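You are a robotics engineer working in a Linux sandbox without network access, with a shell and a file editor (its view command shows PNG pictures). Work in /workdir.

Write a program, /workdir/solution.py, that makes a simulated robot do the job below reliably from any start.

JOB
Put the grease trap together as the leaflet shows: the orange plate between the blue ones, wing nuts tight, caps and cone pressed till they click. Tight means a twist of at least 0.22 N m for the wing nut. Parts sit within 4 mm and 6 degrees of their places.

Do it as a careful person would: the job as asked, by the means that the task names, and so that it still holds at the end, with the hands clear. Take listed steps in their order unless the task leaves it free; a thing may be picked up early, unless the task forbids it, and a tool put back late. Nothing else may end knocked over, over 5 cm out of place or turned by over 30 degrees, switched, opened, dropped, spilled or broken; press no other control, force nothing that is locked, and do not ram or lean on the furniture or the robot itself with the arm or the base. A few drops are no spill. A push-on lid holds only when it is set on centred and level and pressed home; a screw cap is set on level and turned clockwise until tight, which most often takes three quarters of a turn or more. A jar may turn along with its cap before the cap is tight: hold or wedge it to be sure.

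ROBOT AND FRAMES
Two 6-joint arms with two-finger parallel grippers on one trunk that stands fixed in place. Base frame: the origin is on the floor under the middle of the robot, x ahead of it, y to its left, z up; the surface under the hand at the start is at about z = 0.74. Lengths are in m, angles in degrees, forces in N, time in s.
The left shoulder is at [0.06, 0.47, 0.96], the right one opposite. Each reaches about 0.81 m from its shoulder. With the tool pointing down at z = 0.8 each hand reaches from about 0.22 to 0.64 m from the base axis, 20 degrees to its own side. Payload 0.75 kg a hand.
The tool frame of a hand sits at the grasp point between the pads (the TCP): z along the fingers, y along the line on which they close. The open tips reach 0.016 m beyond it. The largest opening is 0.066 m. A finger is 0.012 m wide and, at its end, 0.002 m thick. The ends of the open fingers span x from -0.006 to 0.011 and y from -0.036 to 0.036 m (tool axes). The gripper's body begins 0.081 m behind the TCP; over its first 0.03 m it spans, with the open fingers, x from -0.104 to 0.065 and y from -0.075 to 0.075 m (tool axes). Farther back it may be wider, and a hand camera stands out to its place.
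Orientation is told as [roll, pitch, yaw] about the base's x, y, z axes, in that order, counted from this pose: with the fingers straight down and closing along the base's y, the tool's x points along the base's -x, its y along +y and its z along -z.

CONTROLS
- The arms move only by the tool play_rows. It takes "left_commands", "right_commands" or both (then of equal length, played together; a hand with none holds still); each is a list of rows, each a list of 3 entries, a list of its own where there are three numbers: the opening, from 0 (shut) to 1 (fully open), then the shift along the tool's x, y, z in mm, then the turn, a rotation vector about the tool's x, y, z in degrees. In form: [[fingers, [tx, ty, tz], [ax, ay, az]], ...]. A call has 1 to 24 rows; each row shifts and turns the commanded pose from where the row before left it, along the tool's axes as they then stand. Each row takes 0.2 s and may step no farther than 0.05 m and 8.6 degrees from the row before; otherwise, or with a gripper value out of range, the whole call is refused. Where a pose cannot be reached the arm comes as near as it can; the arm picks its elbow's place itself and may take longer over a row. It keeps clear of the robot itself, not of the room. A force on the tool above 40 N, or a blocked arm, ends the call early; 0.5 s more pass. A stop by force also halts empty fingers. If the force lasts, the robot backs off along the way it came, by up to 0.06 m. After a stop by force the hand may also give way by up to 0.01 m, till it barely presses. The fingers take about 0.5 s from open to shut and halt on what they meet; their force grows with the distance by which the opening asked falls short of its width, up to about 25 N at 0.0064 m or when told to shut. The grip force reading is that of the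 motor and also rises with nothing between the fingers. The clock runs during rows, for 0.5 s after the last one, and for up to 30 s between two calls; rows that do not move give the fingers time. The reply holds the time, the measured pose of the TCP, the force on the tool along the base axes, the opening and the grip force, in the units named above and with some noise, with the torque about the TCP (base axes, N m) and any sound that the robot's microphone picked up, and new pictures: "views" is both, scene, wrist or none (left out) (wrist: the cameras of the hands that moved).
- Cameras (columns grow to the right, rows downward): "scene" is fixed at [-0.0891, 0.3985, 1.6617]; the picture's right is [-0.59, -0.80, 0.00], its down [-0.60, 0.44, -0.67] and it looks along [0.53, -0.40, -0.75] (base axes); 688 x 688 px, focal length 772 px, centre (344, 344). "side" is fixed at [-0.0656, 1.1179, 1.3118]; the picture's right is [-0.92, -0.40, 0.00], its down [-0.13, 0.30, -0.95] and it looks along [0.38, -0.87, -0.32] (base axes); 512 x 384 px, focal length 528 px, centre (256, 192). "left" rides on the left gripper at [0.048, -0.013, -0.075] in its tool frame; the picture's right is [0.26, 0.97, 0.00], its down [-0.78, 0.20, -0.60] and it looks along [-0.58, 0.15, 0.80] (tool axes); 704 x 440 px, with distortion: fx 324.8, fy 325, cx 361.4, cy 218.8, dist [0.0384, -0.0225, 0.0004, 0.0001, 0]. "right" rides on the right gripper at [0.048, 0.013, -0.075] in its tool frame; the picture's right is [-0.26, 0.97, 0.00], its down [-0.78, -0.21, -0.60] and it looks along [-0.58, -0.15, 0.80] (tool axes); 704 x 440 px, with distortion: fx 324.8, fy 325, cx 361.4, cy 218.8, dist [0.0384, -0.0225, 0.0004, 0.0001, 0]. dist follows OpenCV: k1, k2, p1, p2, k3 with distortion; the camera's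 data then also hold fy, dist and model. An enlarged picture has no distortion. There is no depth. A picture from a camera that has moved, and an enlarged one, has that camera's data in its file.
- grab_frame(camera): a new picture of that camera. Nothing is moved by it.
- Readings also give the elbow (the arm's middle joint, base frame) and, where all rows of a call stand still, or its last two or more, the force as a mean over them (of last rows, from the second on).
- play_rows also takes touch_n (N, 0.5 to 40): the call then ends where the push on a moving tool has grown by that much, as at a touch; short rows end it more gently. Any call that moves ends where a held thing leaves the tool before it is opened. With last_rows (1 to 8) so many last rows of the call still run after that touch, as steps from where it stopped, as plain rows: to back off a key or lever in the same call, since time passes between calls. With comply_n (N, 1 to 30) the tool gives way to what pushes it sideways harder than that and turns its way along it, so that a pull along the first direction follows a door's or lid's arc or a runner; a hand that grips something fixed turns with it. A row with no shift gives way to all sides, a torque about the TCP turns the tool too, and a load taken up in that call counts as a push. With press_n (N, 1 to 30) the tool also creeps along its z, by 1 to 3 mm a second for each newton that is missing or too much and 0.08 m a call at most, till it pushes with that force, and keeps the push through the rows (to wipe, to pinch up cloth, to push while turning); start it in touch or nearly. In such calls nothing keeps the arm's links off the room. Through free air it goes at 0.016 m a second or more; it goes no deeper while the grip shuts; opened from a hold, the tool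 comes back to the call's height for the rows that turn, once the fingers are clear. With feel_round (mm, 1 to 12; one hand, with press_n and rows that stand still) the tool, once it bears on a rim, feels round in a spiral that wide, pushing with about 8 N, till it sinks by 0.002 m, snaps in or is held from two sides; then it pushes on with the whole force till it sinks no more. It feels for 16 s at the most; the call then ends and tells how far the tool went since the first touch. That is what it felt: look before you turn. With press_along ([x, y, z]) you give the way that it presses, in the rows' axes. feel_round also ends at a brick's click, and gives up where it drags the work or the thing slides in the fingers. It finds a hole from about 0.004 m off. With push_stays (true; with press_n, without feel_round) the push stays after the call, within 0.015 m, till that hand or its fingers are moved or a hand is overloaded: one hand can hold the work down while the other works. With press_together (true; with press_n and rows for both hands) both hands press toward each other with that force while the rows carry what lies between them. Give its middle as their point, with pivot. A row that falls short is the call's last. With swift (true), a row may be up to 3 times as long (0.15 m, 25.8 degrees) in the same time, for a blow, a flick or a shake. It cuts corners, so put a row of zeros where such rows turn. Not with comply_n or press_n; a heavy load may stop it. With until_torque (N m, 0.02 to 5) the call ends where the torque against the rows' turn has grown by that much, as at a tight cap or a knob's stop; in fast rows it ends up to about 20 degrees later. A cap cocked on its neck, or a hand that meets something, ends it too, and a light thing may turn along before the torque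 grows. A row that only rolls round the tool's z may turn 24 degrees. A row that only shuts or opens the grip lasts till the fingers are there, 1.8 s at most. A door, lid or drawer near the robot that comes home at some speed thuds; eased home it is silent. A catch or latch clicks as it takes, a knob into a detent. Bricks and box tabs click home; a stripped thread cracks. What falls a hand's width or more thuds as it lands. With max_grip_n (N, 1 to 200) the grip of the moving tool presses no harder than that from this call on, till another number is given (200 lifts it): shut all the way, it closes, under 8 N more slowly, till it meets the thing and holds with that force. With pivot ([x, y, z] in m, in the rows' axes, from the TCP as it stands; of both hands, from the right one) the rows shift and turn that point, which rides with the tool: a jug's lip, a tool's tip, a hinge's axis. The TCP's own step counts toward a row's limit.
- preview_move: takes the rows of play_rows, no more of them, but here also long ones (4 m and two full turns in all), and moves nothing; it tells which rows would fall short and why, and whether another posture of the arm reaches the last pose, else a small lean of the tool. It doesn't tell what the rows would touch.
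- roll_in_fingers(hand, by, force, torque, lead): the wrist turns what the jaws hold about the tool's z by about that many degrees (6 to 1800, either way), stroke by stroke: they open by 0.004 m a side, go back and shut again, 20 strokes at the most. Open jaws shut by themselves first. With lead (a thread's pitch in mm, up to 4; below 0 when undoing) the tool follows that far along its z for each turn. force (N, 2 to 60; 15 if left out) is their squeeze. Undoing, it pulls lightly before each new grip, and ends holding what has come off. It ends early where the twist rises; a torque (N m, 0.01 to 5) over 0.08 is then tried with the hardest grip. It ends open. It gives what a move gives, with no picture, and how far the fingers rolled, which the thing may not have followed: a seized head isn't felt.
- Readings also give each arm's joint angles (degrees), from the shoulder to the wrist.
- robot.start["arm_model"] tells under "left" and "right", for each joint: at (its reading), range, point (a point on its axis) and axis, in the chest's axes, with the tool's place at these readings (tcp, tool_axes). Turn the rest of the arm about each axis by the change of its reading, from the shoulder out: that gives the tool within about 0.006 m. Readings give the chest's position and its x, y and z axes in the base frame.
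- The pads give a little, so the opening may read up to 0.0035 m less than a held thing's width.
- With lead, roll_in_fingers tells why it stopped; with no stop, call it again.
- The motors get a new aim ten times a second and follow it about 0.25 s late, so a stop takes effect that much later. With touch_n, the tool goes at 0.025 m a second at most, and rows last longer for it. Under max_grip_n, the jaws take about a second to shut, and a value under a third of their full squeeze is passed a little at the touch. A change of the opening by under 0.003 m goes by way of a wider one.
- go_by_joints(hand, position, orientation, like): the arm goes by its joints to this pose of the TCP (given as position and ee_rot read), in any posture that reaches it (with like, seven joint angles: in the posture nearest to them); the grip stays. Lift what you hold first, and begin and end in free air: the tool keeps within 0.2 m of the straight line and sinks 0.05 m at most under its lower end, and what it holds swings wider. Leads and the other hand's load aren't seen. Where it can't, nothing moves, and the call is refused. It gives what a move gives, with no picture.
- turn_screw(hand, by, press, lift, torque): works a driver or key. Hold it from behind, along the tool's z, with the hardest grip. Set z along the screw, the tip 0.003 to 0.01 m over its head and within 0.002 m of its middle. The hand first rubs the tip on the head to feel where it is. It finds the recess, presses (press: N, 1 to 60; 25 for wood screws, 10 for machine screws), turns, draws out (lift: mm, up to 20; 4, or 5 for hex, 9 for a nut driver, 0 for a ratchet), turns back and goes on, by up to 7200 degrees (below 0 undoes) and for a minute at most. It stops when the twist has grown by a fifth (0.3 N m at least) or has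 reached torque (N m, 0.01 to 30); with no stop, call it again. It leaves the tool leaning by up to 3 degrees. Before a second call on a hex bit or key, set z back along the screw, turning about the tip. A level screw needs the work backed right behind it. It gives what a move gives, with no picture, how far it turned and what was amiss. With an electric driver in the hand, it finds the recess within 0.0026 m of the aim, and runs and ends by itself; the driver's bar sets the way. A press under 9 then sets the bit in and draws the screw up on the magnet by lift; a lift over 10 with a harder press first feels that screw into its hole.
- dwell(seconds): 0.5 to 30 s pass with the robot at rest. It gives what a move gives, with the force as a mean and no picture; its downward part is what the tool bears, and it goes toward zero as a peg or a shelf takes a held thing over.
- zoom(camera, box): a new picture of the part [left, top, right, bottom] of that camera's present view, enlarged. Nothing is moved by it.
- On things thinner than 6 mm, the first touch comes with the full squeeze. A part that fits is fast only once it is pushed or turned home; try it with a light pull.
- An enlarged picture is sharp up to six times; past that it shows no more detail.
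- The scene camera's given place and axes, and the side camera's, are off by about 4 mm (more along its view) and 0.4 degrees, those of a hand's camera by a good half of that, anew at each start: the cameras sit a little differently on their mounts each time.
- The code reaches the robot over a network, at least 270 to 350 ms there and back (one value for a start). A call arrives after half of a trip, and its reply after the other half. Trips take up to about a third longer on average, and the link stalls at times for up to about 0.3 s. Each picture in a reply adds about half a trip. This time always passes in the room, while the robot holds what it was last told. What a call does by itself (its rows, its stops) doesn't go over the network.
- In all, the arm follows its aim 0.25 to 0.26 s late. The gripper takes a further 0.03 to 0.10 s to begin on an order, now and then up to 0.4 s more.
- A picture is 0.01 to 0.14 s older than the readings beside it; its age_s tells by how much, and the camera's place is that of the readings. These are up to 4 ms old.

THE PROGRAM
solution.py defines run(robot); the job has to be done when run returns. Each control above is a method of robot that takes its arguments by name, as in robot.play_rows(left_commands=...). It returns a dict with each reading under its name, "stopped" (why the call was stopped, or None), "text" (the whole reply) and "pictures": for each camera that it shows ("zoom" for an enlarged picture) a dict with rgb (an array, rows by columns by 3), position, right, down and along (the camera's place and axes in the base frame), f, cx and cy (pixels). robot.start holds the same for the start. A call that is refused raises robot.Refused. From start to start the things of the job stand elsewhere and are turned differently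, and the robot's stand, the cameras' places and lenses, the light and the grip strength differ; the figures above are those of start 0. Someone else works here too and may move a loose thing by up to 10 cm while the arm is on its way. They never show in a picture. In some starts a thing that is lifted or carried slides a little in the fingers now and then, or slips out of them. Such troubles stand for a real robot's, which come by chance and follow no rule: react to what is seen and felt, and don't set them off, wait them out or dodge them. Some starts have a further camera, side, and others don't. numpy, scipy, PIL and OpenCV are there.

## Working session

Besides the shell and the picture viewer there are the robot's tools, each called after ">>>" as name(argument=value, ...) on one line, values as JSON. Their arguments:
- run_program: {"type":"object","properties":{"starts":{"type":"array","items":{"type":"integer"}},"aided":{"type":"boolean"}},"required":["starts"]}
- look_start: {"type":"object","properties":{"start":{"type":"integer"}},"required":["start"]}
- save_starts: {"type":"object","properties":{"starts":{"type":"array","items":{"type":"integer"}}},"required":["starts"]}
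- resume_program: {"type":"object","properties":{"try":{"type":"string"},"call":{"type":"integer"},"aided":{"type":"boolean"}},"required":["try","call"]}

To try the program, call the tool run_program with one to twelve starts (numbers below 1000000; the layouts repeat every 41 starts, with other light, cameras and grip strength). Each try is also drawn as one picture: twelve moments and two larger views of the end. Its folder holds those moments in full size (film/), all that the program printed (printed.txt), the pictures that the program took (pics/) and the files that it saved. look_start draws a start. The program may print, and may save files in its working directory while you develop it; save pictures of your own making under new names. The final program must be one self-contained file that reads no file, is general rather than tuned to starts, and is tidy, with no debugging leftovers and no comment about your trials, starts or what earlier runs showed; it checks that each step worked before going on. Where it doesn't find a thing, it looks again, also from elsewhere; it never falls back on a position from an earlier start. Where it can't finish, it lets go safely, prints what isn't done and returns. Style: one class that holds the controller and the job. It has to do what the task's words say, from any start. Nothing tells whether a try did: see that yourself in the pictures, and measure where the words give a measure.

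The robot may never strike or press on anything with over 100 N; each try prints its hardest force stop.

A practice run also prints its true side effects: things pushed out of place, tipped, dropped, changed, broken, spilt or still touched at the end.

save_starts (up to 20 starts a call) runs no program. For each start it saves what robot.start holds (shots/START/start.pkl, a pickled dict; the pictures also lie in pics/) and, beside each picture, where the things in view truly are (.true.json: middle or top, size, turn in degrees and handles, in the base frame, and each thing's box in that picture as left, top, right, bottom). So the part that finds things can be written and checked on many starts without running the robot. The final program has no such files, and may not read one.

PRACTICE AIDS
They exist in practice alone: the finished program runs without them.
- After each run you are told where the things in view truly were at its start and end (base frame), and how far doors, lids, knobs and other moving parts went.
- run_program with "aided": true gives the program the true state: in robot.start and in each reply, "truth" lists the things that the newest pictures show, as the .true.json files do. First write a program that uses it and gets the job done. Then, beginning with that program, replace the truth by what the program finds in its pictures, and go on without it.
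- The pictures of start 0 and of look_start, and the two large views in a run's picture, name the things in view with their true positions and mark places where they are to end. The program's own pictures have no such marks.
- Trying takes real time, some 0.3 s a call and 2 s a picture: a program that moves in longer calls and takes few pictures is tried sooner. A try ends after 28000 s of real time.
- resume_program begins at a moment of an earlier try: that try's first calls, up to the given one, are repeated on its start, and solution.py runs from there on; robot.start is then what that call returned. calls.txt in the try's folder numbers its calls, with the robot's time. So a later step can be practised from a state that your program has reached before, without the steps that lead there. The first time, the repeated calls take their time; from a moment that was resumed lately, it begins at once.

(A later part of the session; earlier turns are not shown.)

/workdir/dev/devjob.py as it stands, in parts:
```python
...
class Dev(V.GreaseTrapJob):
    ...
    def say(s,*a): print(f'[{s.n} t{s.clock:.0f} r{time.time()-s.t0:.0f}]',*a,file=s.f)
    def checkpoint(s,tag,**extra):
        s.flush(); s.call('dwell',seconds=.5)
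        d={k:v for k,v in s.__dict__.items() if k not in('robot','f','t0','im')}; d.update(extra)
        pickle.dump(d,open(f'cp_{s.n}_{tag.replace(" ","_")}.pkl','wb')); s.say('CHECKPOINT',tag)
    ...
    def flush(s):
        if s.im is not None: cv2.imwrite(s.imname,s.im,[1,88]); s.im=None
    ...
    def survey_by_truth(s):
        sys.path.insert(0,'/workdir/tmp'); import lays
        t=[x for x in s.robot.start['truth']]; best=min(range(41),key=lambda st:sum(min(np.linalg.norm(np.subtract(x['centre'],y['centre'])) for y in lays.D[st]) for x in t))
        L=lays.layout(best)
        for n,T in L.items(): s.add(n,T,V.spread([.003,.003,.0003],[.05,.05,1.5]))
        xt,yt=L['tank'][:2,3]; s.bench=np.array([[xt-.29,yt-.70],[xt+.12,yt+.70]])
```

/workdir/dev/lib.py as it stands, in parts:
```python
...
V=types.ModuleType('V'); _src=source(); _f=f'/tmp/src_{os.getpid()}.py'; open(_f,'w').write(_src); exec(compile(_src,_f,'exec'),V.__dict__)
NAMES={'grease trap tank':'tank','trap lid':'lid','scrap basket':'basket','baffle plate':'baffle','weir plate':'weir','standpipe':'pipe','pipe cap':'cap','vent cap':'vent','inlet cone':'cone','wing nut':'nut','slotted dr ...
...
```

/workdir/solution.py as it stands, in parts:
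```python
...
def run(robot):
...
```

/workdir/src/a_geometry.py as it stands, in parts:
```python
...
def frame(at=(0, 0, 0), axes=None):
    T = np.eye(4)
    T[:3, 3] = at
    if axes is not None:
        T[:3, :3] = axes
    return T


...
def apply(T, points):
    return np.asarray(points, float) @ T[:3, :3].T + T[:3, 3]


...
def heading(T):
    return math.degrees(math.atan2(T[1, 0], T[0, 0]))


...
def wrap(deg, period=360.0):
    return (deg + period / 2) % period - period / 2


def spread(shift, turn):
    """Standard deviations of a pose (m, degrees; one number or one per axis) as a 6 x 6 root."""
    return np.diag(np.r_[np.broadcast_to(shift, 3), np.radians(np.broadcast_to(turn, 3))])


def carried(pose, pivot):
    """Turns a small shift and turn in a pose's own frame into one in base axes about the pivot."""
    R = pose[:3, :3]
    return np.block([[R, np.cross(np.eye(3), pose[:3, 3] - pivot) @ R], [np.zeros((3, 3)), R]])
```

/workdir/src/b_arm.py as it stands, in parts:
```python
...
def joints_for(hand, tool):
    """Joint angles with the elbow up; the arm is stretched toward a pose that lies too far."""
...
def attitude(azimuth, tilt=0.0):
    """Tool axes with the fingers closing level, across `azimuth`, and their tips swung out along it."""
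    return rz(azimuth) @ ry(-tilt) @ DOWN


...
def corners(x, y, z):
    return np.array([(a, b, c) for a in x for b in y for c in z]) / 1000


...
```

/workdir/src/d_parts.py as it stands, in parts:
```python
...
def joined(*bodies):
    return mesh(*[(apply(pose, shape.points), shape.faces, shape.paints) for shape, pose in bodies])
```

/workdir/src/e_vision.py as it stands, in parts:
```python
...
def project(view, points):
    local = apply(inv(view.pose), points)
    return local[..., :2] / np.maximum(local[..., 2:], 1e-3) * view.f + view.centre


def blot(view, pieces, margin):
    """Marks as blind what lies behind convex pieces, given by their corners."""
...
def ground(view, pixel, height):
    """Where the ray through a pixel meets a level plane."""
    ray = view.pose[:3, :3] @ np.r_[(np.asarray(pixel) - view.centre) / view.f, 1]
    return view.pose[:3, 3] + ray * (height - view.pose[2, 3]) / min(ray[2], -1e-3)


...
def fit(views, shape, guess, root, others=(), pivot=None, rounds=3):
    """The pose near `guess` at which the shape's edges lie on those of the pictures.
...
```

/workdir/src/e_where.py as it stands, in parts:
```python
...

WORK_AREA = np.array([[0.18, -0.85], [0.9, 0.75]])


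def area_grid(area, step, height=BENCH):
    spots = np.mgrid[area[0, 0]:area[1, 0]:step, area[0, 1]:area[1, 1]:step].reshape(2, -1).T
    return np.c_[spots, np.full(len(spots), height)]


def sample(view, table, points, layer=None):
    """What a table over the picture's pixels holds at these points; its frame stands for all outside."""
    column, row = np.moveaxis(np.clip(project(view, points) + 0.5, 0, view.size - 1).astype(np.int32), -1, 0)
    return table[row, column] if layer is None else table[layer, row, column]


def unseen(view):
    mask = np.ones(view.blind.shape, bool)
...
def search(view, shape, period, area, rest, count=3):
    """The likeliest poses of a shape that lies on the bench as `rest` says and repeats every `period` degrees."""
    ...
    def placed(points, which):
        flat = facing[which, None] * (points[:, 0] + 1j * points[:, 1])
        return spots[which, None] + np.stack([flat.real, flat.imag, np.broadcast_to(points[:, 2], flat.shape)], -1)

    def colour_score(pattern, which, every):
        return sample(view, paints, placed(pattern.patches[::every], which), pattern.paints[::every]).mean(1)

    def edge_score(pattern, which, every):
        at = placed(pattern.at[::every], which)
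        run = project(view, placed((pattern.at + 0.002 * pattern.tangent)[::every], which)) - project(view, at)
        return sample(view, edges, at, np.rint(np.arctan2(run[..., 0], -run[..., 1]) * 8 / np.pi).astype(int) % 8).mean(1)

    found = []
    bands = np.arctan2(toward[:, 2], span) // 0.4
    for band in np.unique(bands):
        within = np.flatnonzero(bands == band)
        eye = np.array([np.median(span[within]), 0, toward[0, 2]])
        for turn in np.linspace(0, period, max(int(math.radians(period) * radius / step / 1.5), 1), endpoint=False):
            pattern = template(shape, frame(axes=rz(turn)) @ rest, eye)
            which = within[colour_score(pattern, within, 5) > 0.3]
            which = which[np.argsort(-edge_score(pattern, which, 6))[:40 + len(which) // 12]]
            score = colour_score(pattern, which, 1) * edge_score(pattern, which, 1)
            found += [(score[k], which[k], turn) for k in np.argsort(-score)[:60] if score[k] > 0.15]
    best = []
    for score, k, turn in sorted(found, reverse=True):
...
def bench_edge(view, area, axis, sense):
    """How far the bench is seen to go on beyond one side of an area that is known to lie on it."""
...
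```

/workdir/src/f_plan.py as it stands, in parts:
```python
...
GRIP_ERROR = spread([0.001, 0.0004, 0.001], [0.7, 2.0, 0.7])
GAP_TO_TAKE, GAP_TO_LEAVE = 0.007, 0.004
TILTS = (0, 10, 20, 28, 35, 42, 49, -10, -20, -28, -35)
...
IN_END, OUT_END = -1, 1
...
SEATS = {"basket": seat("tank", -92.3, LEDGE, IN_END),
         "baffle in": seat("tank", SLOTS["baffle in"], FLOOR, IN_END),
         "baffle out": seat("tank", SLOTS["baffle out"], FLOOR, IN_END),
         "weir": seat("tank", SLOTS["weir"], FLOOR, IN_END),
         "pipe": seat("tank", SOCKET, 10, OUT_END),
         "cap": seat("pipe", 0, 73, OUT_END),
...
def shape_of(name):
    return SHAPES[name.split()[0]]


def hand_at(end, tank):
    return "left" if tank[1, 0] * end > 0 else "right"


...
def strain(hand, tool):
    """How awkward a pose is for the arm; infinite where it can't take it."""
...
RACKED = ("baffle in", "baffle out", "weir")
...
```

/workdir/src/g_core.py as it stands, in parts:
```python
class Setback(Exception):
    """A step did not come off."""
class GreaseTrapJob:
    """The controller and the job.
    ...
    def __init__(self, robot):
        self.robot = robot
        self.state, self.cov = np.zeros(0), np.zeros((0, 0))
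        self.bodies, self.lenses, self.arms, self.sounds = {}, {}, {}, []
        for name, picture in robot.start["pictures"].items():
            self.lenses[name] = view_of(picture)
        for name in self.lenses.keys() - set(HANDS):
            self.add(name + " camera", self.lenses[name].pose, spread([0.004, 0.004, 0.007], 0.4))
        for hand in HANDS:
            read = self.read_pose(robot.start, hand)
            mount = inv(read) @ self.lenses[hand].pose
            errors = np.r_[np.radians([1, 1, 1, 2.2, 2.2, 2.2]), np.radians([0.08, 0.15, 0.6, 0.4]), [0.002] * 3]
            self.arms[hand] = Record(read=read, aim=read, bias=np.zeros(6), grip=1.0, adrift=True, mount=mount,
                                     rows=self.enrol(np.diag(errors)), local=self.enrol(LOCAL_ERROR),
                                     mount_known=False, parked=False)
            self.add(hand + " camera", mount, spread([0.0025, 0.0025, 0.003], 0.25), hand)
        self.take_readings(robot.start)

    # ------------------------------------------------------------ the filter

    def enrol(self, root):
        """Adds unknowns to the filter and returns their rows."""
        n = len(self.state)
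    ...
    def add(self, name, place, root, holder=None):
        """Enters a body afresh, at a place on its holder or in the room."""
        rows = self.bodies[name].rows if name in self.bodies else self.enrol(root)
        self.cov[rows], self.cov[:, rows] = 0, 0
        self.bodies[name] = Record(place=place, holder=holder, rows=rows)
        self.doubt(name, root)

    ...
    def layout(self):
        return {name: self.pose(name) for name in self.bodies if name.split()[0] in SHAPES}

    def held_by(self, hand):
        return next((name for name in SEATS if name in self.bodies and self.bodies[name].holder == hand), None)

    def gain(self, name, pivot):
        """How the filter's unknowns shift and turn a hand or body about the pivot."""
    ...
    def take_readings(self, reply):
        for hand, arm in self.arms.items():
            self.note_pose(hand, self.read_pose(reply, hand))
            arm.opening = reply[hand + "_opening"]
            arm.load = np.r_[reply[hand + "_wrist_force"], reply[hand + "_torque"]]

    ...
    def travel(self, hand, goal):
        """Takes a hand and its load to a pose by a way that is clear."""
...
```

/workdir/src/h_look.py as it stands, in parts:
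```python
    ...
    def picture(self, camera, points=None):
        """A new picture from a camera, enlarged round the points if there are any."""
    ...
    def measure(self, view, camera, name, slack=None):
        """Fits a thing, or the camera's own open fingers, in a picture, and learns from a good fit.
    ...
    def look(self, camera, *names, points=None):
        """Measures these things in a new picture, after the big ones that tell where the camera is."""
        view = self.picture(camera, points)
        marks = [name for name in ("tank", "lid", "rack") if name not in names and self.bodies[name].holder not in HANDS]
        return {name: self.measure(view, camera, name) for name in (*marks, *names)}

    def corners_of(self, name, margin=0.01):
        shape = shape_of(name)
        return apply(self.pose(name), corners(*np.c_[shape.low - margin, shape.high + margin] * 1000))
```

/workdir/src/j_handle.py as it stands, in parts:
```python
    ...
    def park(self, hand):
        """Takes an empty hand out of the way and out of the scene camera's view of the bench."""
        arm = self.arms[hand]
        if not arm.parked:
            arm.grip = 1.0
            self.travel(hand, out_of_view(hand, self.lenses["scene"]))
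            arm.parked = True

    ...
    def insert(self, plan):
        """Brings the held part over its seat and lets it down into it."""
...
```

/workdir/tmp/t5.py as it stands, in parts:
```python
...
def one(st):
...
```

```bash
cd /workdir; cat > tmp/p1.py <<'E'
import sys; sys.argv=['x']; 
src=open('/workdir/tmp/t5.py').read().split('from multiprocessing')[0]; sys.path.insert(0,'/workdir/tmp'); exec(src)
import cProfile,pstats
cProfile.run('one(1)','/tmp/prof'); pstats.Stats('/tmp/prof').sort_stats('tottime').print_stats(14)
E
OMP_NUM_THREADS=1 python3 tmp/p1.py | cut -c1-150; grep -E "STUCK|NONE|NO HAUL" tmp/t2.log
```

```text
 1 |tank #0 0.64/0.41 |lid #0 0.55(v0.8)/0.24 |rack #0 0.64/0.16 |basket #0 0.74/0.33 |pipe #0 0.50/0.35 |cone #0 0.81/0.38 |cap #0 0.67(v0.9)/0.00 |v
Tue Dec 22 00:45:04 2026    /tmp/prof

         857943 function calls (857935 primitive calls) in 28.519 seconds

   Ordered by: internal time
   List reduced from 319 to 14 due to restriction <14>

   ncalls  tottime  percall  cumtime  percall filename:lineno(function)
     1116    4.426    0.004    8.138    0.007 /tmp/src_3673.py:409(cast)
     9663    4.401    0.000    4.412    0.000 /tmp/src_3673.py:49(apply)
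     6211    3.532    0.001    8.216    0.001 /tmp/src_3673.py:385(project)
    17580    2.366    0.000    2.366    0.000 {method 'reduce' of 'numpy.ufunc' objects}
     2269    1.997    0.001    7.151    0.003 /tmp/src_3673.py:589(sample)
     3348    1.829    0.001    2.781    0.001 /tmp/src_3673.py:670(placed)
     3411    1.289    0.000    1.289    0.000 {method 'nonzero' of 'numpy.ndarray' objects}
     1116    0.841    0.001   10.386    0.009 /tmp/src_3673.py:677(edge_score)
        9    0.709    0.079    1.649    0.183 /tmp/src_3673.py:620(edge_tables)
      558    0.488    0.001    6.759    0.012 /tmp/src_3673.py:444(contour)
        9    0.375    0.042    0.878    0.098 /tmp/src_3673.py:601(paint_tables)
        9    0.351    0.039   28.399    3.155 /tmp/src_3673.py:655(search)


26 NO HAUL
```

```bash
cd /workdir; python3 - <<'E'
p='src/e_vision.py'; s=open(p).read()
s=s.replace('''    local = apply(inv(view.pose), points)
    return local[..., :2] / np.maximum(local[..., 2:], 1e-3) * view.f + view.centre
''','''    back = inv(view.pose)
    local = back[:3, :3] @ np.reshape(points, (-1, 3)).T + back[:3, 3:]
    pixels = local[:2] * (view.f / np.maximum(local[2], 1e-3)) + view.centre[:, None]
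    return pixels.T.reshape(*np.shape(points)[:-1], 2)
''')
open(p,'w').write(s)
p='src/e_where.py'; s=open(p).read()
s=s.replace('''    column, row = np.moveaxis(np.clip(project(view, points) + 0.5, 0, view.size - 1).astype(np.int32), -1, 0)
''','''    pixels = project(view, points)
    column, row = (np.clip(pixels[..., k] + 0.5, 0, view.size[k] - 1).astype(np.int32) for k in (0, 1))
''')
s=s.replace('''        return spots[which, None] + np.stack([flat.real, flat.imag, np.broadcast_to(points[:, 2], flat.shape)], -1)
''','''        return np.stack([spots[which, :1] + flat.real, spots[which, 1:2] + flat.imag, spots[which, 2:] + points[:, 2]], -1)
''')
s=s.replace('''    bands = np.arctan2(toward[:, 2], span) // 0.4
    for band in np.unique(bands):
        within = np.flatnonzero(bands == band)
''','''    slope = np.arctan2(toward[:, 2], span)
    bands = (slope - slope.min()) // 0.45
    for band in np.unique(bands):
        within = np.flatnonzero(bands == band)
''')
open(p,'w').write(s)
E
cat > src/i_find.py <<'E'
    # ------------------------------------------------------------ finding things

    def viewpoints(self):
        """Names one camera after another, once it is ready to show the bench."""
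        for hand in HANDS:
            if not self.held_by(hand):
                self.park(hand)
        yield from sorted(self.lenses.keys() - set(HANDS))
        for hand, pose in LOOKOUTS:
            if not self.held_by(hand):
                self.travel(hand, pose)
                yield hand
                self.park(hand)

    def confirm(self, view, camera, name, guesses):
        """Enters a thing at the best of some (shape, pose) guesses if an enlarged picture bears it out."""
        others = [(shape_of(n), pose) for n, pose in self.layout().items()]
        axes = self.gain(camera + " camera", guesses[0][1][:3, 3])
        root = np.linalg.cholesky(axes @ self.cov @ axes.T + FIND_ERROR ** 2)
        shape, pose = guesses[0]
        rough = fit([view], shape, pose, root, others, rounds=2)
        if rough.match < 0.33:
            return None
        close = self.picture(camera, apply(rough.pose, corners(*np.c_[shape.low - 0.01, shape.high + 0.01] * 1000)))
        fits = [fit([close], shape, rough.pose @ inv(guesses[0][1]) @ pose, root, others) for shape, pose in guesses]
        best = max(range(len(fits)), key=lambda k: fits[k].match)
        if fits[best].match < 0.5 or fits[best].count < 40:
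            return None
        self.add(name, fits[best].pose, FIND_ERROR)
        return Record(view=close, choice=best)
E
OMP_NUM_THREADS=1 python3 tmp/t5.py 1 2; cat dev/shapes.py | head -30; ls runs/011_start3 runs/012_start18 | head -40
```

```text
 1 |tank #0 0.67/0.43 |lid #0 0.52(v0.8)/0.25 |rack #0 0.64/0.00 |basket #0 0.76/0.35 |pipe #0 0.49/0.28 |cone #0 0.83/0.34 |cap #0 0.70(v0.9)/0.00 |vent #0 0.72/0.33 |nut #0 0.54 #1 0.53/0.00 t21
 2 |tank #0 0.65/0.39 |lid #0 0.62/0.24 |rack #0 0.42(v0.9)/0.28 |basket #0 0.72/0.35 |pipe MISS(v0.7)/0.22 |cone #0 0.77/0.33 |cap #0 0.58(v0.8)/0.00 |vent #0 0.60/0.32 |nut #0 0.56 #1 0.55/0.40 t22
# parametric models for measuring
P0=dict(
 tank=dict(cr=4,b0=2,fz=118,et=6,kc=18.5,hx=136,hy=75,wall=2.5,H=120,fl=3,fx=168,fy=30,ft=3,sx=153,sr=3,sz=137,s1=-48,s2=2,s3=53,gap=3,rt=4,ry=63,rz=119,rc=110,top=5,kx=97,ko=20,ki=16,kz=32,lx=115,l0=60,l1=95,ez=42,ey=62,pr=16,pz=70,px=160),
 lid=dict(hx=168,hy=77,t=4,sx=153,hr=5,vx=98,vo=13,vi=9,vz=16,ix=-90,io=21,ii=17,iz=17,h0=-33,h1=38,hw=7,hz=33),
 basket=dict(hx=36,hy=69,H=64,wall=3,r=5,fl=3,hw=7,hz=68,hb=42,hx2=35),
 baffle=dict(t=2,hy=70.5,H=103,b=30,ly=58,tt=6,ty=21,t0=85,t1=105),
 weir=dict(t=2,hy=70.5,H=103,n=66,ly=56,ny=20,tt=6,ty=21,t0=85,t1=105),
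 pipe=dict(r=15,R=19.5,z0=69,z1=74,rt=15.5,ri=12.5,H=85,ch=1),
 cap=dict(r=20.4,H=17,c=1.2),
 vent=dict(r=18,H=18,c=2),
 cone=dict(r=16,z0=24,z1=44,R=26,H=56,Ri=22.5,ri=12),
 nut=dict(r=9.5,H=14,ri=4,t=2.5,z0=6,w0=9,z1=11,w1=17,z2=21,w2=21,z3=24,w3=15,z4=14,w4=8),
 rack=dict(hx=80,hy=75,t=8,g=3,pt=9,y0=53,y1=73,H=55,d=55),
)
def build(V,name,p):
    p=V.Record(**p); S=V.STEEL
    if name=='tank':
        ix,iy=p.hx-p.wall,p.hy-p.wall; w=p.wall/2; np=V.np
        s=[V.tub([(p.hx-2,p.hy-2,p.cr-2,0),(p.hx,p.hy,p.cr,p.b0)]+[(p.hx-w+w*np.cos(a),p.hy-w+w*np.cos(a),p.cr-w+w*np.cos(a),p.H-w+w*np.sin(a)) for a in np.radians(np.arange(0,181,36))]+[(ix,iy,p.cr-p.wall,p.fl)],S)]
        for k in(-1,1):
            s+=[V.slab((k*p.hx,k*p.fx),(-p.fy,p.fy),(p.fz-p.ft,p.fz),S),V.lathe([(p.sr,p.fz),(p.sr,p.sz-1),(p.sr-1,p.sz)],S,k*p.sx,12),V.slab((-ix,p.s1-p.gap-p.rt),(k*p.ey,k*iy),(p.ez-p.et,p.ez),S)]
            for x in(p.s1,p.s2,p.s3):
                for m in(-1,1):
                    s.append(V.prism([(p.fl,x+m*p.gap),(p.rc,x+m*p.gap),(p.rz,x+m*p.top),(p.rz,x+m*(p.gap+p.rt)),(p.fl,x+m*(p.gap+p.rt))],1,k*p.ry,k*iy,S))
        s.append(V.lathe([(p.ko,p.fl),(p.ko,p.kz),(p.kc,p.kz),(p.ki,p.kz-p.kc+p.ki),(p.ki,p.fl+.5)],V.WHITE,p.kx))
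        s.append(V.slab((-p.lx,p.lx),(-p.hy-.1,-p.hy+1),(p.l0,p.l1),V.PAPER))
        a=V.np.arange(20)*V.np.pi/10
        s.append(V.prism(V.np.c_[p.pr*V.np.cos(a),p.pz+p.pr*V.np.sin(a)],0,p.hx,p.px,S))
    if name=='lid':
        G=V.GREEN
runs/011_start3:
calls.txt
film
film.png
log.pkl
pics
printed.txt
solution.py

runs/012_start18:
calls.txt
film
film.png
log.pkl
pics
printed.txt
solution.py
```

```bash
cd /workdir; cat > src/i_find.py <<'E'
    # ------------------------------------------------------------ finding things

    def viewpoints(self):
        """Names one camera after another, once it is ready to show the bench."""
        free = [hand for hand in HANDS if not self.held_by(hand)]
        for hand in free:
            self.park(hand)
        yield from sorted(self.lenses.keys() - set(HANDS))
        for hand in free[::-1]:
            for pose in LOOKOUTS[hand]:
                self.travel(hand, pose)
                yield hand
            self.park(hand)

    def figures(self, name):
        """The ways in which a thing may stand or lie on the bench, with what rides on it."""
        loads = [{n: body.place for n, body in self.bodies.items() if body.holder == name}]
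        if name == "rack" and not self.layout().keys() & set(RACKED) and self.bench is None:
            loads = [dict(zip(np.array(RACKED)[order], RACK_SLOTS)) for order in ([0, 1, 2], [0, 2, 1])]
        for riders in loads:
            shape = joined((shape_of(name), np.eye(4)), *[(shape_of(n), place) for n, place in riders.items()])
            for rest, period in RESTS[name.split()[0]][:None if name in self.fallen else 1]:
                yield Record(shape=shape, rest=rest, period=period, riders=riders)

    def confirm(self, view, camera, name, figure, guess):
        """Enters a thing near a guess if an enlarged picture bears that out."""
        shape, others = figure.shape, [(shape_of(n), pose) for n, pose in self.layout().items()]
        gain = self.gain(camera + " camera", guess[:3, 3])
        root = np.linalg.cholesky(gain @ self.cov @ gain.T + FIND_ERROR ** 2)
        rough = fit([view], shape, guess, root, others, rounds=2)
        if rough.match < 0.33:
            return False
        close = self.picture(camera, box_round(shape, rough.pose))
        ways = (0, 180) if name in ("tank", "lid") else (0,)
        best = max((fit([close], shape, frame(guess[:3, 3], rz(way) @ guess[:3, :3]), root, others) for way in ways),
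                   key=lambda found: found.match)
        if best.match < 0.5 or best.count < 40:
            return False
        level = frame([*best.pose[:2, 3], BENCH], rz(heading(best.pose @ inv(figure.rest)))) @ figure.rest
        self.add(name, level, carried(inv(frame(axes=level[:3, :3])), np.zeros(3)) @ FIND_ERROR)
        for rider, place in figure.riders.items():
            self.add(rider, place, SEAT_ERROR, name)
        self.lost -= {name, *figure.riders}
        for own in (name, *figure.riders):
            self.measure(close, camera, own)
        return True

    def spot(self, view, camera, name):
        """Searches a picture for a lost thing, first round its last place."""
        view = Record(**vars(view) | {"pose": self.pose(camera + " camera"), "blind": view.blind.copy()})
        blot(view, [apply(pose, shape_of(n).points) for n, pose in self.layout().items()], 1)
        last = self.pose(name)[:2, 3]
        for area in ([last + [[-0.13], [0.13]]] if self.bench is not None else []) + [WORK_AREA]:
            guesses = [(guess.score, guess.pose, figure) for figure in self.figures(name)
                       for guess in search(view, figure.shape, figure.period, area, figure.rest)]
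            for _, pose, figure in sorted(guesses, key=lambda g: -g[0])[:3]:
                if self.confirm(view, camera, name, figure, pose):
                    return True
        return False

    def find_lost(self):
        """Looks for all that is lost, from one viewpoint after another."""
        for camera in self.viewpoints():
            view = self.picture(camera)
            for name in self.layout():
                if name in ("tank", "lid", "rack"):
                    self.measure(view, camera, name)
            for name in THINGS:
                if name in self.lost and not self.bodies[name].holder:
                    self.spot(view, camera, name)
            if not self.lost:
                return
        raise Setback("these can't be found: " + ", ".join(sorted(self.lost)))

    def survey(self):
        """Finds the things and the bench's edges."""
        for hand in HANDS:
            self.picture(hand)
        self.find_lost()
        near = SHOULDER[hand_at(IN_END, self.pose("tank"))]
        if np.subtract(*[np.linalg.norm(self.pose(nut)[:3, 3] - near) for nut in ("nut in", "nut out")]) > 0:
            self.bodies["nut in"], self.bodies["nut out"] = self.bodies["nut out"], self.bodies["nut in"]
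        for hand in HANDS:
            self.park(hand)
        view, layout = self.picture("scene"), self.layout()
        points = {name: apply(pose, shape_of(name).points) for name, pose in layout.items()}
        blot(view, points.values(), 3)
        feet = np.vstack([own[own[:, 2] < BENCH + 0.003, :2] for own in points.values()])
        area = np.array([feet.min(0), [points["tank"][:, 0].max(), feet[:, 1].max()]])
        self.bench = np.array([[bench_edge(view, area, 0, -1), bench_edge(view, area, 1, -1)],
                               [area[1, 0], bench_edge(view, area, 1, 1)]])
E
python3 - <<'E'
p='/workdir/src/e_where.py'; s=open(p).read()
s=s.replace('''WORK_AREA = np.array([[0.18, -0.85], [0.9, 0.75]])
''','''WORK_AREA = np.array([[0.18, -0.85], [0.9, 0.75]])
FIND_ERROR = spread([0.007, 0.007, 0.0003], [0.05, 0.05, 6])
THINGS = ("tank", "rack", "lid", "basket", "baffle in", "baffle out", "weir", "cone", "cap", "pipe", "vent",
          "nut in", "nut out")
UPRIGHT = np.eye(4)
RESTS = {"tank": [(UPRIGHT, 360)], "rack": [(UPRIGHT, 360)], "lid": [(UPRIGHT, 180)], "basket": [(UPRIGHT, 180)],
         "baffle": [(UPRIGHT, 180)], "weir": [(UPRIGHT, 180)], "cone": [(UPRIGHT, 0)], "cap": [(UPRIGHT, 0)],
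         "pipe": [(UPRIGHT, 0)], "vent": [(UPRIGHT, 0)], "nut": [(UPRIGHT, 180)]}
LOOKOUTS = {hand: [frame([x, y * SIDE[hand], 1.02], attitude(azimuth * SIDE[hand], 35))
                   for x, y, azimuth in ((0.42, 0.42, 0), (0.42, 0.12, -25), (0.3, 0.08, -55))] for hand in HANDS}


def box_round(shape, pose, margin=0.01):
    return apply(pose, corners(*np.c_[shape.low - margin, shape.high + margin] * 1000))
''')
open(p,'w').write(s)
p='/workdir/src/h_look.py'; s=open(p).read()
s=s.replace('''        shape = shape_of(name)
        return apply(self.pose(name), corners(*np.c_[shape.low - margin, shape.high + margin] * 1000))''','''        return box_round(shape_of(name), self.pose(name), margin)''')
s=s.replace('''if name not in names and self.bodies[name].holder not in HANDS]''','''if name not in names and name in self.layout()
                 and self.bodies[name].holder not in HANDS]''')
open(p,'w').write(s)
p='/workdir/src/g_core.py'; s=open(p).read()
s=s.replace('''        self.take_readings(robot.start)

''','''        self.take_readings(robot.start)
        for name in THINGS:
            self.add(name, UPRIGHT, FIND_ERROR)
        self.lost, self.fallen, self.seated, self.bench = set(THINGS), set(), [], None

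''')
s=s.replace('''        return {name: self.pose(name) for name in self.bodies if name.split()[0] in SHAPES}''','''        return {name: self.pose(name) for name in THINGS if not {name, self.bodies[name].holder} & self.lost}''')
s=s.replace("for name in SEATS if name in self.bodies and self.bodies[name].holder == hand","for name in SEATS if self.bodies[name].holder == hand")
open(p,'w').write(s)
p='/workdir/src/f_plan.py'; s=open(p).read()
s=s.replace('''GAP_TO_TAKE,''','''SEAT_ERROR = spread([0.0006, 0.0015, 0.0004], [0.3, 0.8, 0.5])
GAP_TO_TAKE,''',1)
open(p,'w').write(s)
E
cat > tmp/t6.py <<'E'
from lays import *
for h in V.HANDS:
    for T in V.LOOKOUTS[h]: print(h,V.strain(h,T),V.joints_for(h,T))
p=pickle.load(open('shots/1/start.pkl','rb'))
class Rob:
    def __init__(s,p): s.start=p
J=V.GreaseTrapJob(Rob(p))
for h in V.HANDS:
  for T in V.LOOKOUTS[h]:
    v=J.lenses[h]; v.pose=T@J.arms[h].mount
    print(h,[V.ground(v,px,.74)[:2].round(2) for px in ((0,0),(704,0),(352,220),(0,440),(704,440))])
E
PYTHONPATH=tmp python3 tmp/t6.py
```

```text
Traceback (most recent call last):
  File "/workdir/tmp/t6.py", line 1, in <module>
    from lays import *
  File "/workdir/tmp/lays.py", line 2, in <module>
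    from lib import *
  File "/workdir/dev/lib.py", line 2, in <module>
    import numpy as np, cv2
ModuleNotFoundError: No module named 'cv2'
```

```bash
cd /workdir; python3 tmp/t6.py
```

```text
left 0.572436684518561 [-11.51 -18.57 124.02  10.14  40.54 -17.22]
left 0.6523560674423734 [-49.65   8.31  94.12  19.18  46.73 -34.02]
left 0.5472232230312118 [-59.52  -1.17 106.16   4.02  40.17  -6.78]
right 0.572436684518561 [ 11.51 -18.57 124.02 -10.14  40.54  17.22]
right 0.6523560674423734 [ 49.65   8.31  94.12 -19.18  46.73  34.02]
right 0.5472232230312118 [ 59.52  -1.17 106.16  -4.02  40.17   6.78]
left [array([ 0.72, -0.01]), array([0.48, 0.7 ]), array([1.26, 0.53]), array([ 428.45, -244.15]), array([286.11, 412.25])]
left [array([ 0.51, -0.4 ]), array([0.59, 0.35]), array([ 1.23, -0.13]), array([ 284.99, -402.43]), array([433.38, 252.62])]
left [array([ 0.12, -0.42]), array([0.56, 0.19]), array([ 0.87, -0.55]), array([  45.47, -490.82]), array([501.51,   2.27])]
right [array([ 0.48, -0.71]), array([ 0.71, -0.01]), array([ 1.23, -0.58]), array([ 282.49, -428.78]), array([424.87, 228.13])]
right [array([ 0.6 , -0.36]), array([0.51, 0.37]), array([1.22, 0.08]), array([ 437.1 , -269.14]), array([288.52, 386.4 ])]
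right [array([ 0.57, -0.2 ]), array([0.13, 0.39]), array([0.9 , 0.49]), array([512.99, -14.72]), array([ 56.54, 478.7 ])]
```

```bash
cd /workdir; python3 - <<'E'
p='/workdir/src/e_where.py'; s=open(p).read()
s=s.replace('''attitude(azimuth * SIDE[hand], 35))
                   for x, y, azimuth in ((0.42, 0.42, 0), (0.42, 0.12, -25), (0.3, 0.08, -55))]''','''attitude(azimuth * SIDE[hand], -10))
                   for x, y, azimuth in ((0.33, 0.12, -25), (0.33, 0.42, 0), (0.48, 0.25, -60))]''').replace("1.02], attitude","0.99], attitude")
open(p,'w').write(s)
E
python3 tmp/t6.py
python3 - <<'E'
p='/workdir/dev/devjob.py'; s=open(p).read()
s=s.replace('''        for n,T in L.items(): s.add(n,T,V.spread([.003,.003,.0003],[.05,.05,1.5]))
''','''        for n,T in L.items(): s.add(n,T,V.spread([.003,.003,.0003],[.05,.05,1.5]))
        s.lost=set()
''')
s+='''    def confirm(s,view,camera,name,figure,guess):
        s.say('  confirm',name,camera,guess[:3,3].round(3),round(V.heading(guess)))
        r=super().confirm(view,camera,name,figure,guess); s.say('  ->',r); return r
    def report(s):
        t=[x for x in s.robot.start.get('truth',[])]+list(s.truth)
        for n,P in s.layout().items():
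            sh=V.shape_of(n); c=V.apply(P,sh.middle); c_=[x for x in t if NAMES.get(x['name'])==n.split()[0]]
            x=min(c_,key=lambda x:np.linalg.norm(x['centre']-c)) if c_ else None
            s.say(f'REPORT {n:10s}',P[:3,3].round(3),round(V.heading(P)),'' if x is None else f"est-true {(c-x['centre'])*1000} yaw {V.wrap(V.heading(P)-x['yaw']):.0f}")
        s.say('bench',s.bench.round(3).tolist(),'expected',(s.pose('tank')[:2,3]+np.array([[-.29,-.7],[.075,.7]])).round(3).tolist())
'''
open(p,'w').write(s)
E
cat > solution.py <<'E'
import sys; sys.path.insert(0,'/workdir/dev')
from devjob import *
def run(robot):
    J=Dev(robot)
    try:
        J.survey(); J.report(); J.checkpoint('surveyed')
    finally: J.flush()
E
```

```text
left 0.06868928456077622 [-50.42  23.38  71.37  -4.29  94.28 -25.4 ]
left 0.04855756713455551 [ -9.32  -7.7  112.9   -1.62  84.67  -9.03]
left 0.08255028371601283 [-29.76  30.45  59.84   5.07  98.34  30.6 ]
right 0.06868928456077622 [50.42 23.38 71.37  4.29 94.28 25.4 ]
right 0.04855756713455551 [  9.32  -7.7  112.9    1.62  84.67   9.03]
right 0.08255028371601283 [ 29.76  30.45  59.84  -5.07  98.34 -30.6 ]
left [array([ 0.2 , -0.15]), array([0.31, 0.44]), array([0.46, 0.1 ]), array([ 0.74, -0.54]), array([1.06, 0.66])]
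left [array([0.33, 0.12]), array([0.17, 0.71]), array([0.46, 0.45]), array([ 0.98, -0.  ]), array([0.76, 1.22])]
left [array([0.22, 0.1 ]), array([0.65, 0.53]), array([0.57, 0.16]), array([ 0.44, -0.53]), array([1.39, 0.28])]
right [array([ 0.31, -0.46]), array([0.21, 0.13]), array([ 0.47, -0.12]), array([ 1.07, -0.7 ]), array([0.75, 0.51])]
right [array([ 0.17, -0.72]), array([ 0.32, -0.14]), array([ 0.45, -0.47]), array([ 0.76, -1.26]), array([ 0.97, -0.02])]
right [array([ 0.66, -0.54]), array([ 0.23, -0.11]), array([ 0.59, -0.17]), array([ 1.42, -0.3 ]), array([0.46, 0.51])]
```

>>> run_program(starts=[1,2], aided=true)

```text
start 1: the program ran to its end; ended at 60 s after 20 calls; force stops 0; side effects: none; picture: runs/016_start1/film.png
truly, at the start (base frame, m): baffle plate middle [0.657, 0.241, 0.801], turned -90.0 degrees; weir plate middle [0.657, 0.296, 0.801], turned -90.0 degrees; baffle plate middle [0.657, 0.186, 0.801], turned -90.0 degrees; scrap basket middle [0.437, 0.202, 0.774], turned 120.0 degrees; standpipe middle [0.386, 0.011, 0.782], turned 63.0 degrees; trap lid middle [0.474, -0.497, 0.756], turned 102.0 degrees; pipe cap middle [0.391, -0.068, 0.748], turned 117.0 degrees; wing nut middle [0.325, -0.075, 0.752], turned 171.0 degrees; wing nut middle [0.332, -0.25, 0.752], turned -97.0 degrees; inlet cone middle [0.385, -0.154, 0.768], turned 98.0 degrees; vent cap middle [0.402, -0.27, 0.749], turned -143.0 degrees; grease trap tank middle [0.535, -0.05, 0.808], turned -90.0 degrees
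truly, at the end (base frame, m): baffle plate middle [0.657, 0.241, 0.801], turned -90.0 degrees; weir plate middle [0.657, 0.296, 0.801], turned -90.0 degrees; baffle plate middle [0.657, 0.186, 0.801], turned -90.0 degrees; scrap basket middle [0.437, 0.202, 0.774], turned 120.0 degrees; standpipe middle [0.386, 0.011, 0.782], turned 63.0 degrees; trap lid middle [0.474, -0.497, 0.756], turned 102.0 degrees; pipe cap middle [0.391, -0.068, 0.748], turned 117.0 degrees; wing nut middle [0.325, -0.075, 0.752], turned 171.0 degrees; wing nut middle [0.332, -0.25, 0.752], turned -97.0 degrees; inlet cone middle [0.385, -0.154, 0.768], turned 98.0 degrees; vent cap middle [0.402, -0.27, 0.749], turned -143.0 degrees

start 2: the program ran to its end; ended at 65 s after 21 calls; force stops 0; side effects: none; picture: runs/016_start2/film.png
truly, at the start (base frame, m): baffle plate middle [0.706, 0.263, 0.801], turned -124.0 degrees; weir plate middle [0.737, 0.309, 0.801], turned -124.0 degrees; baffle plate middle [0.675, 0.218, 0.801], turned -124.0 degrees; scrap basket middle [0.424, 0.034, 0.774], turned 0.0 degrees; standpipe middle [0.422, 0.212, 0.782], turned -23.0 degrees; trap lid middle [0.529, -0.428, 0.756], turned 5.0 degrees; pipe cap middle [0.451, -0.091, 0.748], turned 97.0 degrees; wing nut middle [0.36, -0.073, 0.752], turned -172.0 degrees; wing nut middle [0.345, -0.134, 0.752], turned -96.0 degrees; inlet cone middle [0.451, -0.178, 0.768], turned -69.0 degrees; vent cap middle [0.446, -0.296, 0.749], turned -93.0 degrees; grease trap tank middle [0.585, -0.05, 0.808], turned -90.0 degrees
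truly, at the end (base frame, m): baffle plate middle [0.706, 0.263, 0.801], turned -124.0 degrees; weir plate middle [0.737, 0.309, 0.801], turned -124.0 degrees; baffle plate middle [0.675, 0.218, 0.801], turned -124.0 degrees; scrap basket middle [0.424, 0.034, 0.774], turned 0.0 degrees; standpipe middle [0.422, 0.212, 0.782], turned -23.0 degrees; trap lid middle [0.529, -0.428, 0.756], turned 5.0 degrees; pipe cap middle [0.451, -0.091, 0.748], turned 97.0 degrees; wing nut middle [0.36, -0.073, 0.752], turned -172.0 degrees; wing nut middle [0.345, -0.134, 0.752], turned -96.0 degrees; inlet cone middle [0.451, -0.178, 0.768], turned -69.0 degrees; vent cap middle [0.446, -0.296, 0.749], turned -93.0 degrees
```

```bash
cd /workdir; grep -v drive runs/016_start1/log.txt | cut -c1-170; grep -E "confirm|->|REPORT|bench|BAD" runs/016_start2/log.txt | cut -c1-150
```

```text
[1 t0 r3]    left       ok  m0.72 n424 s3 step [-4.03 -1.44  0.82] [-0.15  0.07  0.05] 
[1 t0 r3] picture v001_left.jpg
[2 t0 r6]    right      ok  m0.73 n436 s8 step [-3.62  2.67  2.86] [-0.05  0.51  0.24] 
[2 t0 r6] picture v002_right.jpg
[8 t16 r29] picture v003_scene.jpg
[8 t16 r35]   confirm tank scene [ 0.54 -0.06  0.74] 92
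[9 t16 r46] picture v004_scene.jpg
[9 t16 r48]    tank       ok  m0.77 n545 s3 step [-0.27  0.52  2.5 ] [-0.42 -0.2   0.  ] 
[9 t16 r48]   -> True
[9 t16 r53]   confirm rack scene [0.66 0.24 0.74] -90
[10 t16 r63] picture v005_scene.jpg
[10 t16 r64]    rack       ok  m0.73 n632 s1 step [-0.    0.09  0.29] [-0.07 -0.08  0.04] 
[10 t16 r64]    baffle in  ok  m0.70 n473 s2 step [ 0.35 -0.61 -0.42] [-0.37 -0.01 -0.08] | est-true [ 9.24 -5.6  -0.54] yaw -0 lean 0.4/0
[10 t16 r64]    baffle out ok  m0.72 n491 s1 step [ 0.26 -0.43 -0.29] [-0.3   0.05 -0.09] | est-true [ 9.42 -5.39 -0.56] yaw -0 lean 0.3/0
[10 t16 r65]    weir       ok  m0.62 n581 s0 step [-0.02  0.12 -0.1 ] [-0.02 -0.08 -0.04] | est-true [ 9.4  -4.95 -0.58] yaw -0 lean 0.1/0
[10 t16 r65]   -> True
[10 t16 r67]   confirm lid scene [ 0.49 -0.51  0.74] -78
[11 t16 r71] picture v006_scene.jpg
[11 t16 r72]    lid        ok  m0.68 n809 s2 step [ 0.   -0.05  0.85] [-0.08 -0.09  0.  ] | est-true [ 8.45 -4.96 -0.4 ] yaw -0 lean 0.0/0
[11 t16 r72]   -> True
[11 t16 r74]   confirm basket scene [0.45 0.19 0.74] -64
[12 t16 r79] picture v007_scene.jpg
[12 t16 r80]    basket     ok  m0.68 n740 s2 step [ 0.   -0.    0.46] [0.11 0.01 0.02] | est-true [ 9.53 -5.94 -1.16] yaw 0 lean 0.0/0
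[12 t16 r80]   -> True
[12 t16 r81]   confirm cone scene [ 0.39 -0.16  0.74] 115
[13 t16 r84] picture v008_scene.jpg
[13 t16 r84]    cone       ok  m0.78 n364 s0 step [ 0.   -0.    0.01] [-0.03 -0.02  0.16] | est-true [ 7.78 -5.29  0.01] yaw 17 lean 0.0/0
[13 t16 r84]   -> True
[13 t16 r84]   confirm cap scene [ 0.4  -0.07  0.74] 118
[14 t16 r87] picture v009_scene.jpg
[14 t16 r88]    cap        ok  m0.73 n247 s0 step [0.01 0.   0.02] [-0.03 -0.02 -0.35] | est-true [ 8.3  -4.59  0.16] yaw 1 lean 0.0/0
[14 t16 r88]   -> True
[14 t16 r88]   confirm pipe scene [0.4  0.01 0.74] 120
[15 t16 r92] picture v010_scene.jpg
[15 t16 r92]    pipe       ok  m0.55 n475 s0 step [-0.02  0.03  0.09] [-0.02 -0.03 -0.29] | est-true [ 7.99 -5.14  0.55] yaw 55 lean 0.0/0
[15 t16 r92]   -> True
[15 t16 r93]   confirm vent scene [ 0.41 -0.27  0.74] 114
[16 t16 r96] picture v011_scene.jpg
[16 t16 r96]    vent       ok  m0.86 n202 s0 step [ 0.05 -0.05 -0.08] [-0.01 -0.02 -1.85] | est-true [ 8.47 -5.17 -0.58] yaw 72 lean 0.0/0
[16 t16 r96]   -> True
[16 t16 r101]   confirm nut in scene [ 0.33 -0.08  0.74] 165
[17 t16 r108] picture v012_scene.jpg
[17 t16 r108]    nut in     ok  m0.84 n212 s0 step [ 0.   -0.   -0.02] [-0.01  0.    0.01] | est-true [ 8.34 -5.1  -0.11] yaw 1 lean 0.0/0
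[17 t16 r108]   -> True
[17 t16 r112]   confirm nut out scene [ 0.34 -0.26  0.74] -95
[18 t16 r117] picture v013_scene.jpg
[18 t16 r118]    nut out    ok  m0.85 n172 s0 step [0.   0.   0.03] [-0.02  0.03 -0.  ] | est-true [ 7.52 -4.96 -0.1 ] yaw 0 lean 0.0/0
[18 t16 r118]   -> True
[19 t16 r119] picture v014_scene.jpg
[19 t16 r120] REPORT tank       [ 0.54 -0.05  0.74] -90 est-true [ 8.   -4.28  0.56] yaw -0
[19 t16 r120] REPORT rack       [0.67 0.24 0.74] -90 
[19 t16 r120] REPORT lid        [ 0.48 -0.5   0.74] 102 est-true [ 8.6  -5.1  -0.41] yaw -0
[19 t16 r120] REPORT basket     [0.45 0.2  0.74] -60 est-true [ 9.44 -5.86 -1.15] yaw -180
[19 t16 r120] REPORT baffle in  [0.67 0.18 0.75] -90 est-true [ 8.86 -5.07 -0.7 ] yaw -0
[19 t16 r120] REPORT baffle out [0.67 0.24 0.75] -90 est-true [ 9.   -5.   -0.68] yaw -0
[19 t16 r120] REPORT weir       [0.67 0.29 0.75] -90 est-true [ 9.02 -4.61 -0.68] yaw -0
[19 t16 r120] REPORT cone       [ 0.39 -0.16  0.74] 115 est-true [ 7.73 -5.22  0.01] yaw 17
[19 t16 r120] REPORT cap        [ 0.4  -0.07  0.74] 118 est-true [ 8.28 -4.55  0.16] yaw 1
[19 t16 r120] REPORT pipe       [0.39 0.01 0.74] 118 est-true [ 7.99 -5.13  0.55] yaw 55
[19 t16 r120] REPORT vent       [ 0.41 -0.28  0.74] 109 est-true [ 8.47 -5.14 -0.58] yaw -108
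[19 t16 r120] REPORT nut in     [ 0.33 -0.08  0.74] 172 est-true [ 8.35 -5.08 -0.11] yaw 1
[19 t16 r120] REPORT nut out    [ 0.34 -0.26  0.74] -97 est-true [ 7.52 -4.96 -0.1 ] yaw 0
[19 t16 r120] bench [[0.261, -0.745], [0.618, 0.614]] expected [[0.253, -0.754], [0.618, 0.646]]
[20 t60 r121] CHECKPOINT surveyed
[9 t21 r39]   confirm tank scene [ 0.58 -0.05  0.74] -87
[10 t21 r49]   -> True
[10 t21 r54]   confirm rack scene [0.7  0.27 0.74] -122
[11 t21 r66]   -> True
[11 t21 r68]   confirm lid scene [ 0.53 -0.43  0.74] 3
[12 t21 r75]   -> True
[12 t21 r76]   confirm basket scene [0.43 0.04 0.74] 0
[13 t21 r82]   -> True
[13 t21 r82]   confirm cone scene [ 0.45 -0.18  0.74] -97
[14 t21 r86]   -> True
[14 t21 r87]   confirm cap scene [ 0.45 -0.09  0.74] -96
[15 t21 r90]   -> True
[15 t21 r91]   confirm pipe scene [0.42 0.21 0.74] -93
[16 t21 r94]   -> True
[16 t21 r95]   confirm vent scene [ 0.44 -0.29  0.74] -98
[17 t21 r98]   -> True
[17 t21 r103]   confirm nut in scene [ 0.36 -0.07  0.74] 13
[18 t21 r108]   -> True
[18 t21 r113]   confirm nut out scene [ 0.34 -0.13  0.74] 79
[19 t21 r119]   -> True
[20 t21 r122] REPORT tank       [ 0.58 -0.05  0.74] -90 est-true [-1.91 -0.06  0.58] yaw 0
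[20 t21 r122] REPORT rack       [0.7  0.26 0.74] -124 
[20 t21 r122] REPORT lid        [ 0.53 -0.43  0.74] 5 est-true [-1.12 -0.27 -0.41] yaw 0
[20 t21 r122] REPORT basket     [0.42 0.04 0.74] 0 est-true [-1.43  2.   -1.33] yaw 0
[20 t21 r122] REPORT baffle in  [0.67 0.22 0.75] -124 est-true [-1.07  0.9  -0.6 ] yaw -0
[20 t21 r122] REPORT baffle out [0.7  0.26 0.75] -124 est-true [-1.25  1.27 -1.07] yaw -0
[20 t21 r122] REPORT weir       [0.74 0.31 0.75] -124 est-true [-1.29  0.37 -0.88] yaw -0
[20 t21 r122] REPORT cone       [ 0.45 -0.18  0.74] -97 est-true [-2.16  0.08  0.2 ] yaw -28
[20 t21 r122] REPORT cap        [ 0.45 -0.09  0.74] -97 est-true [-1.56 -0.24  0.2 ] yaw 166
[20 t21 r122] REPORT pipe       [0.42 0.21 0.74] -93 est-true [-1.75  0.93  0.44] yaw -70
[20 t21 r122] REPORT vent       [ 0.44 -0.3   0.74] -100 est-true [-1.52  0.17 -0.57] yaw -7
[20 t21 r122] REPORT nut in     [ 0.36 -0.07  0.74] 8 est-true [-1.47 -0.14 -0.01] yaw -180
[20 t21 r122] REPORT nut out    [ 0.34 -0.13  0.74] 85 est-true [-2.55  0.2  -0.06] yaw -179
[20 t21 r122] bench [[0.303, -0.628], [0.658, 0.642]] expected [[0.293, -0.75], [0.658, 0.65]]
```

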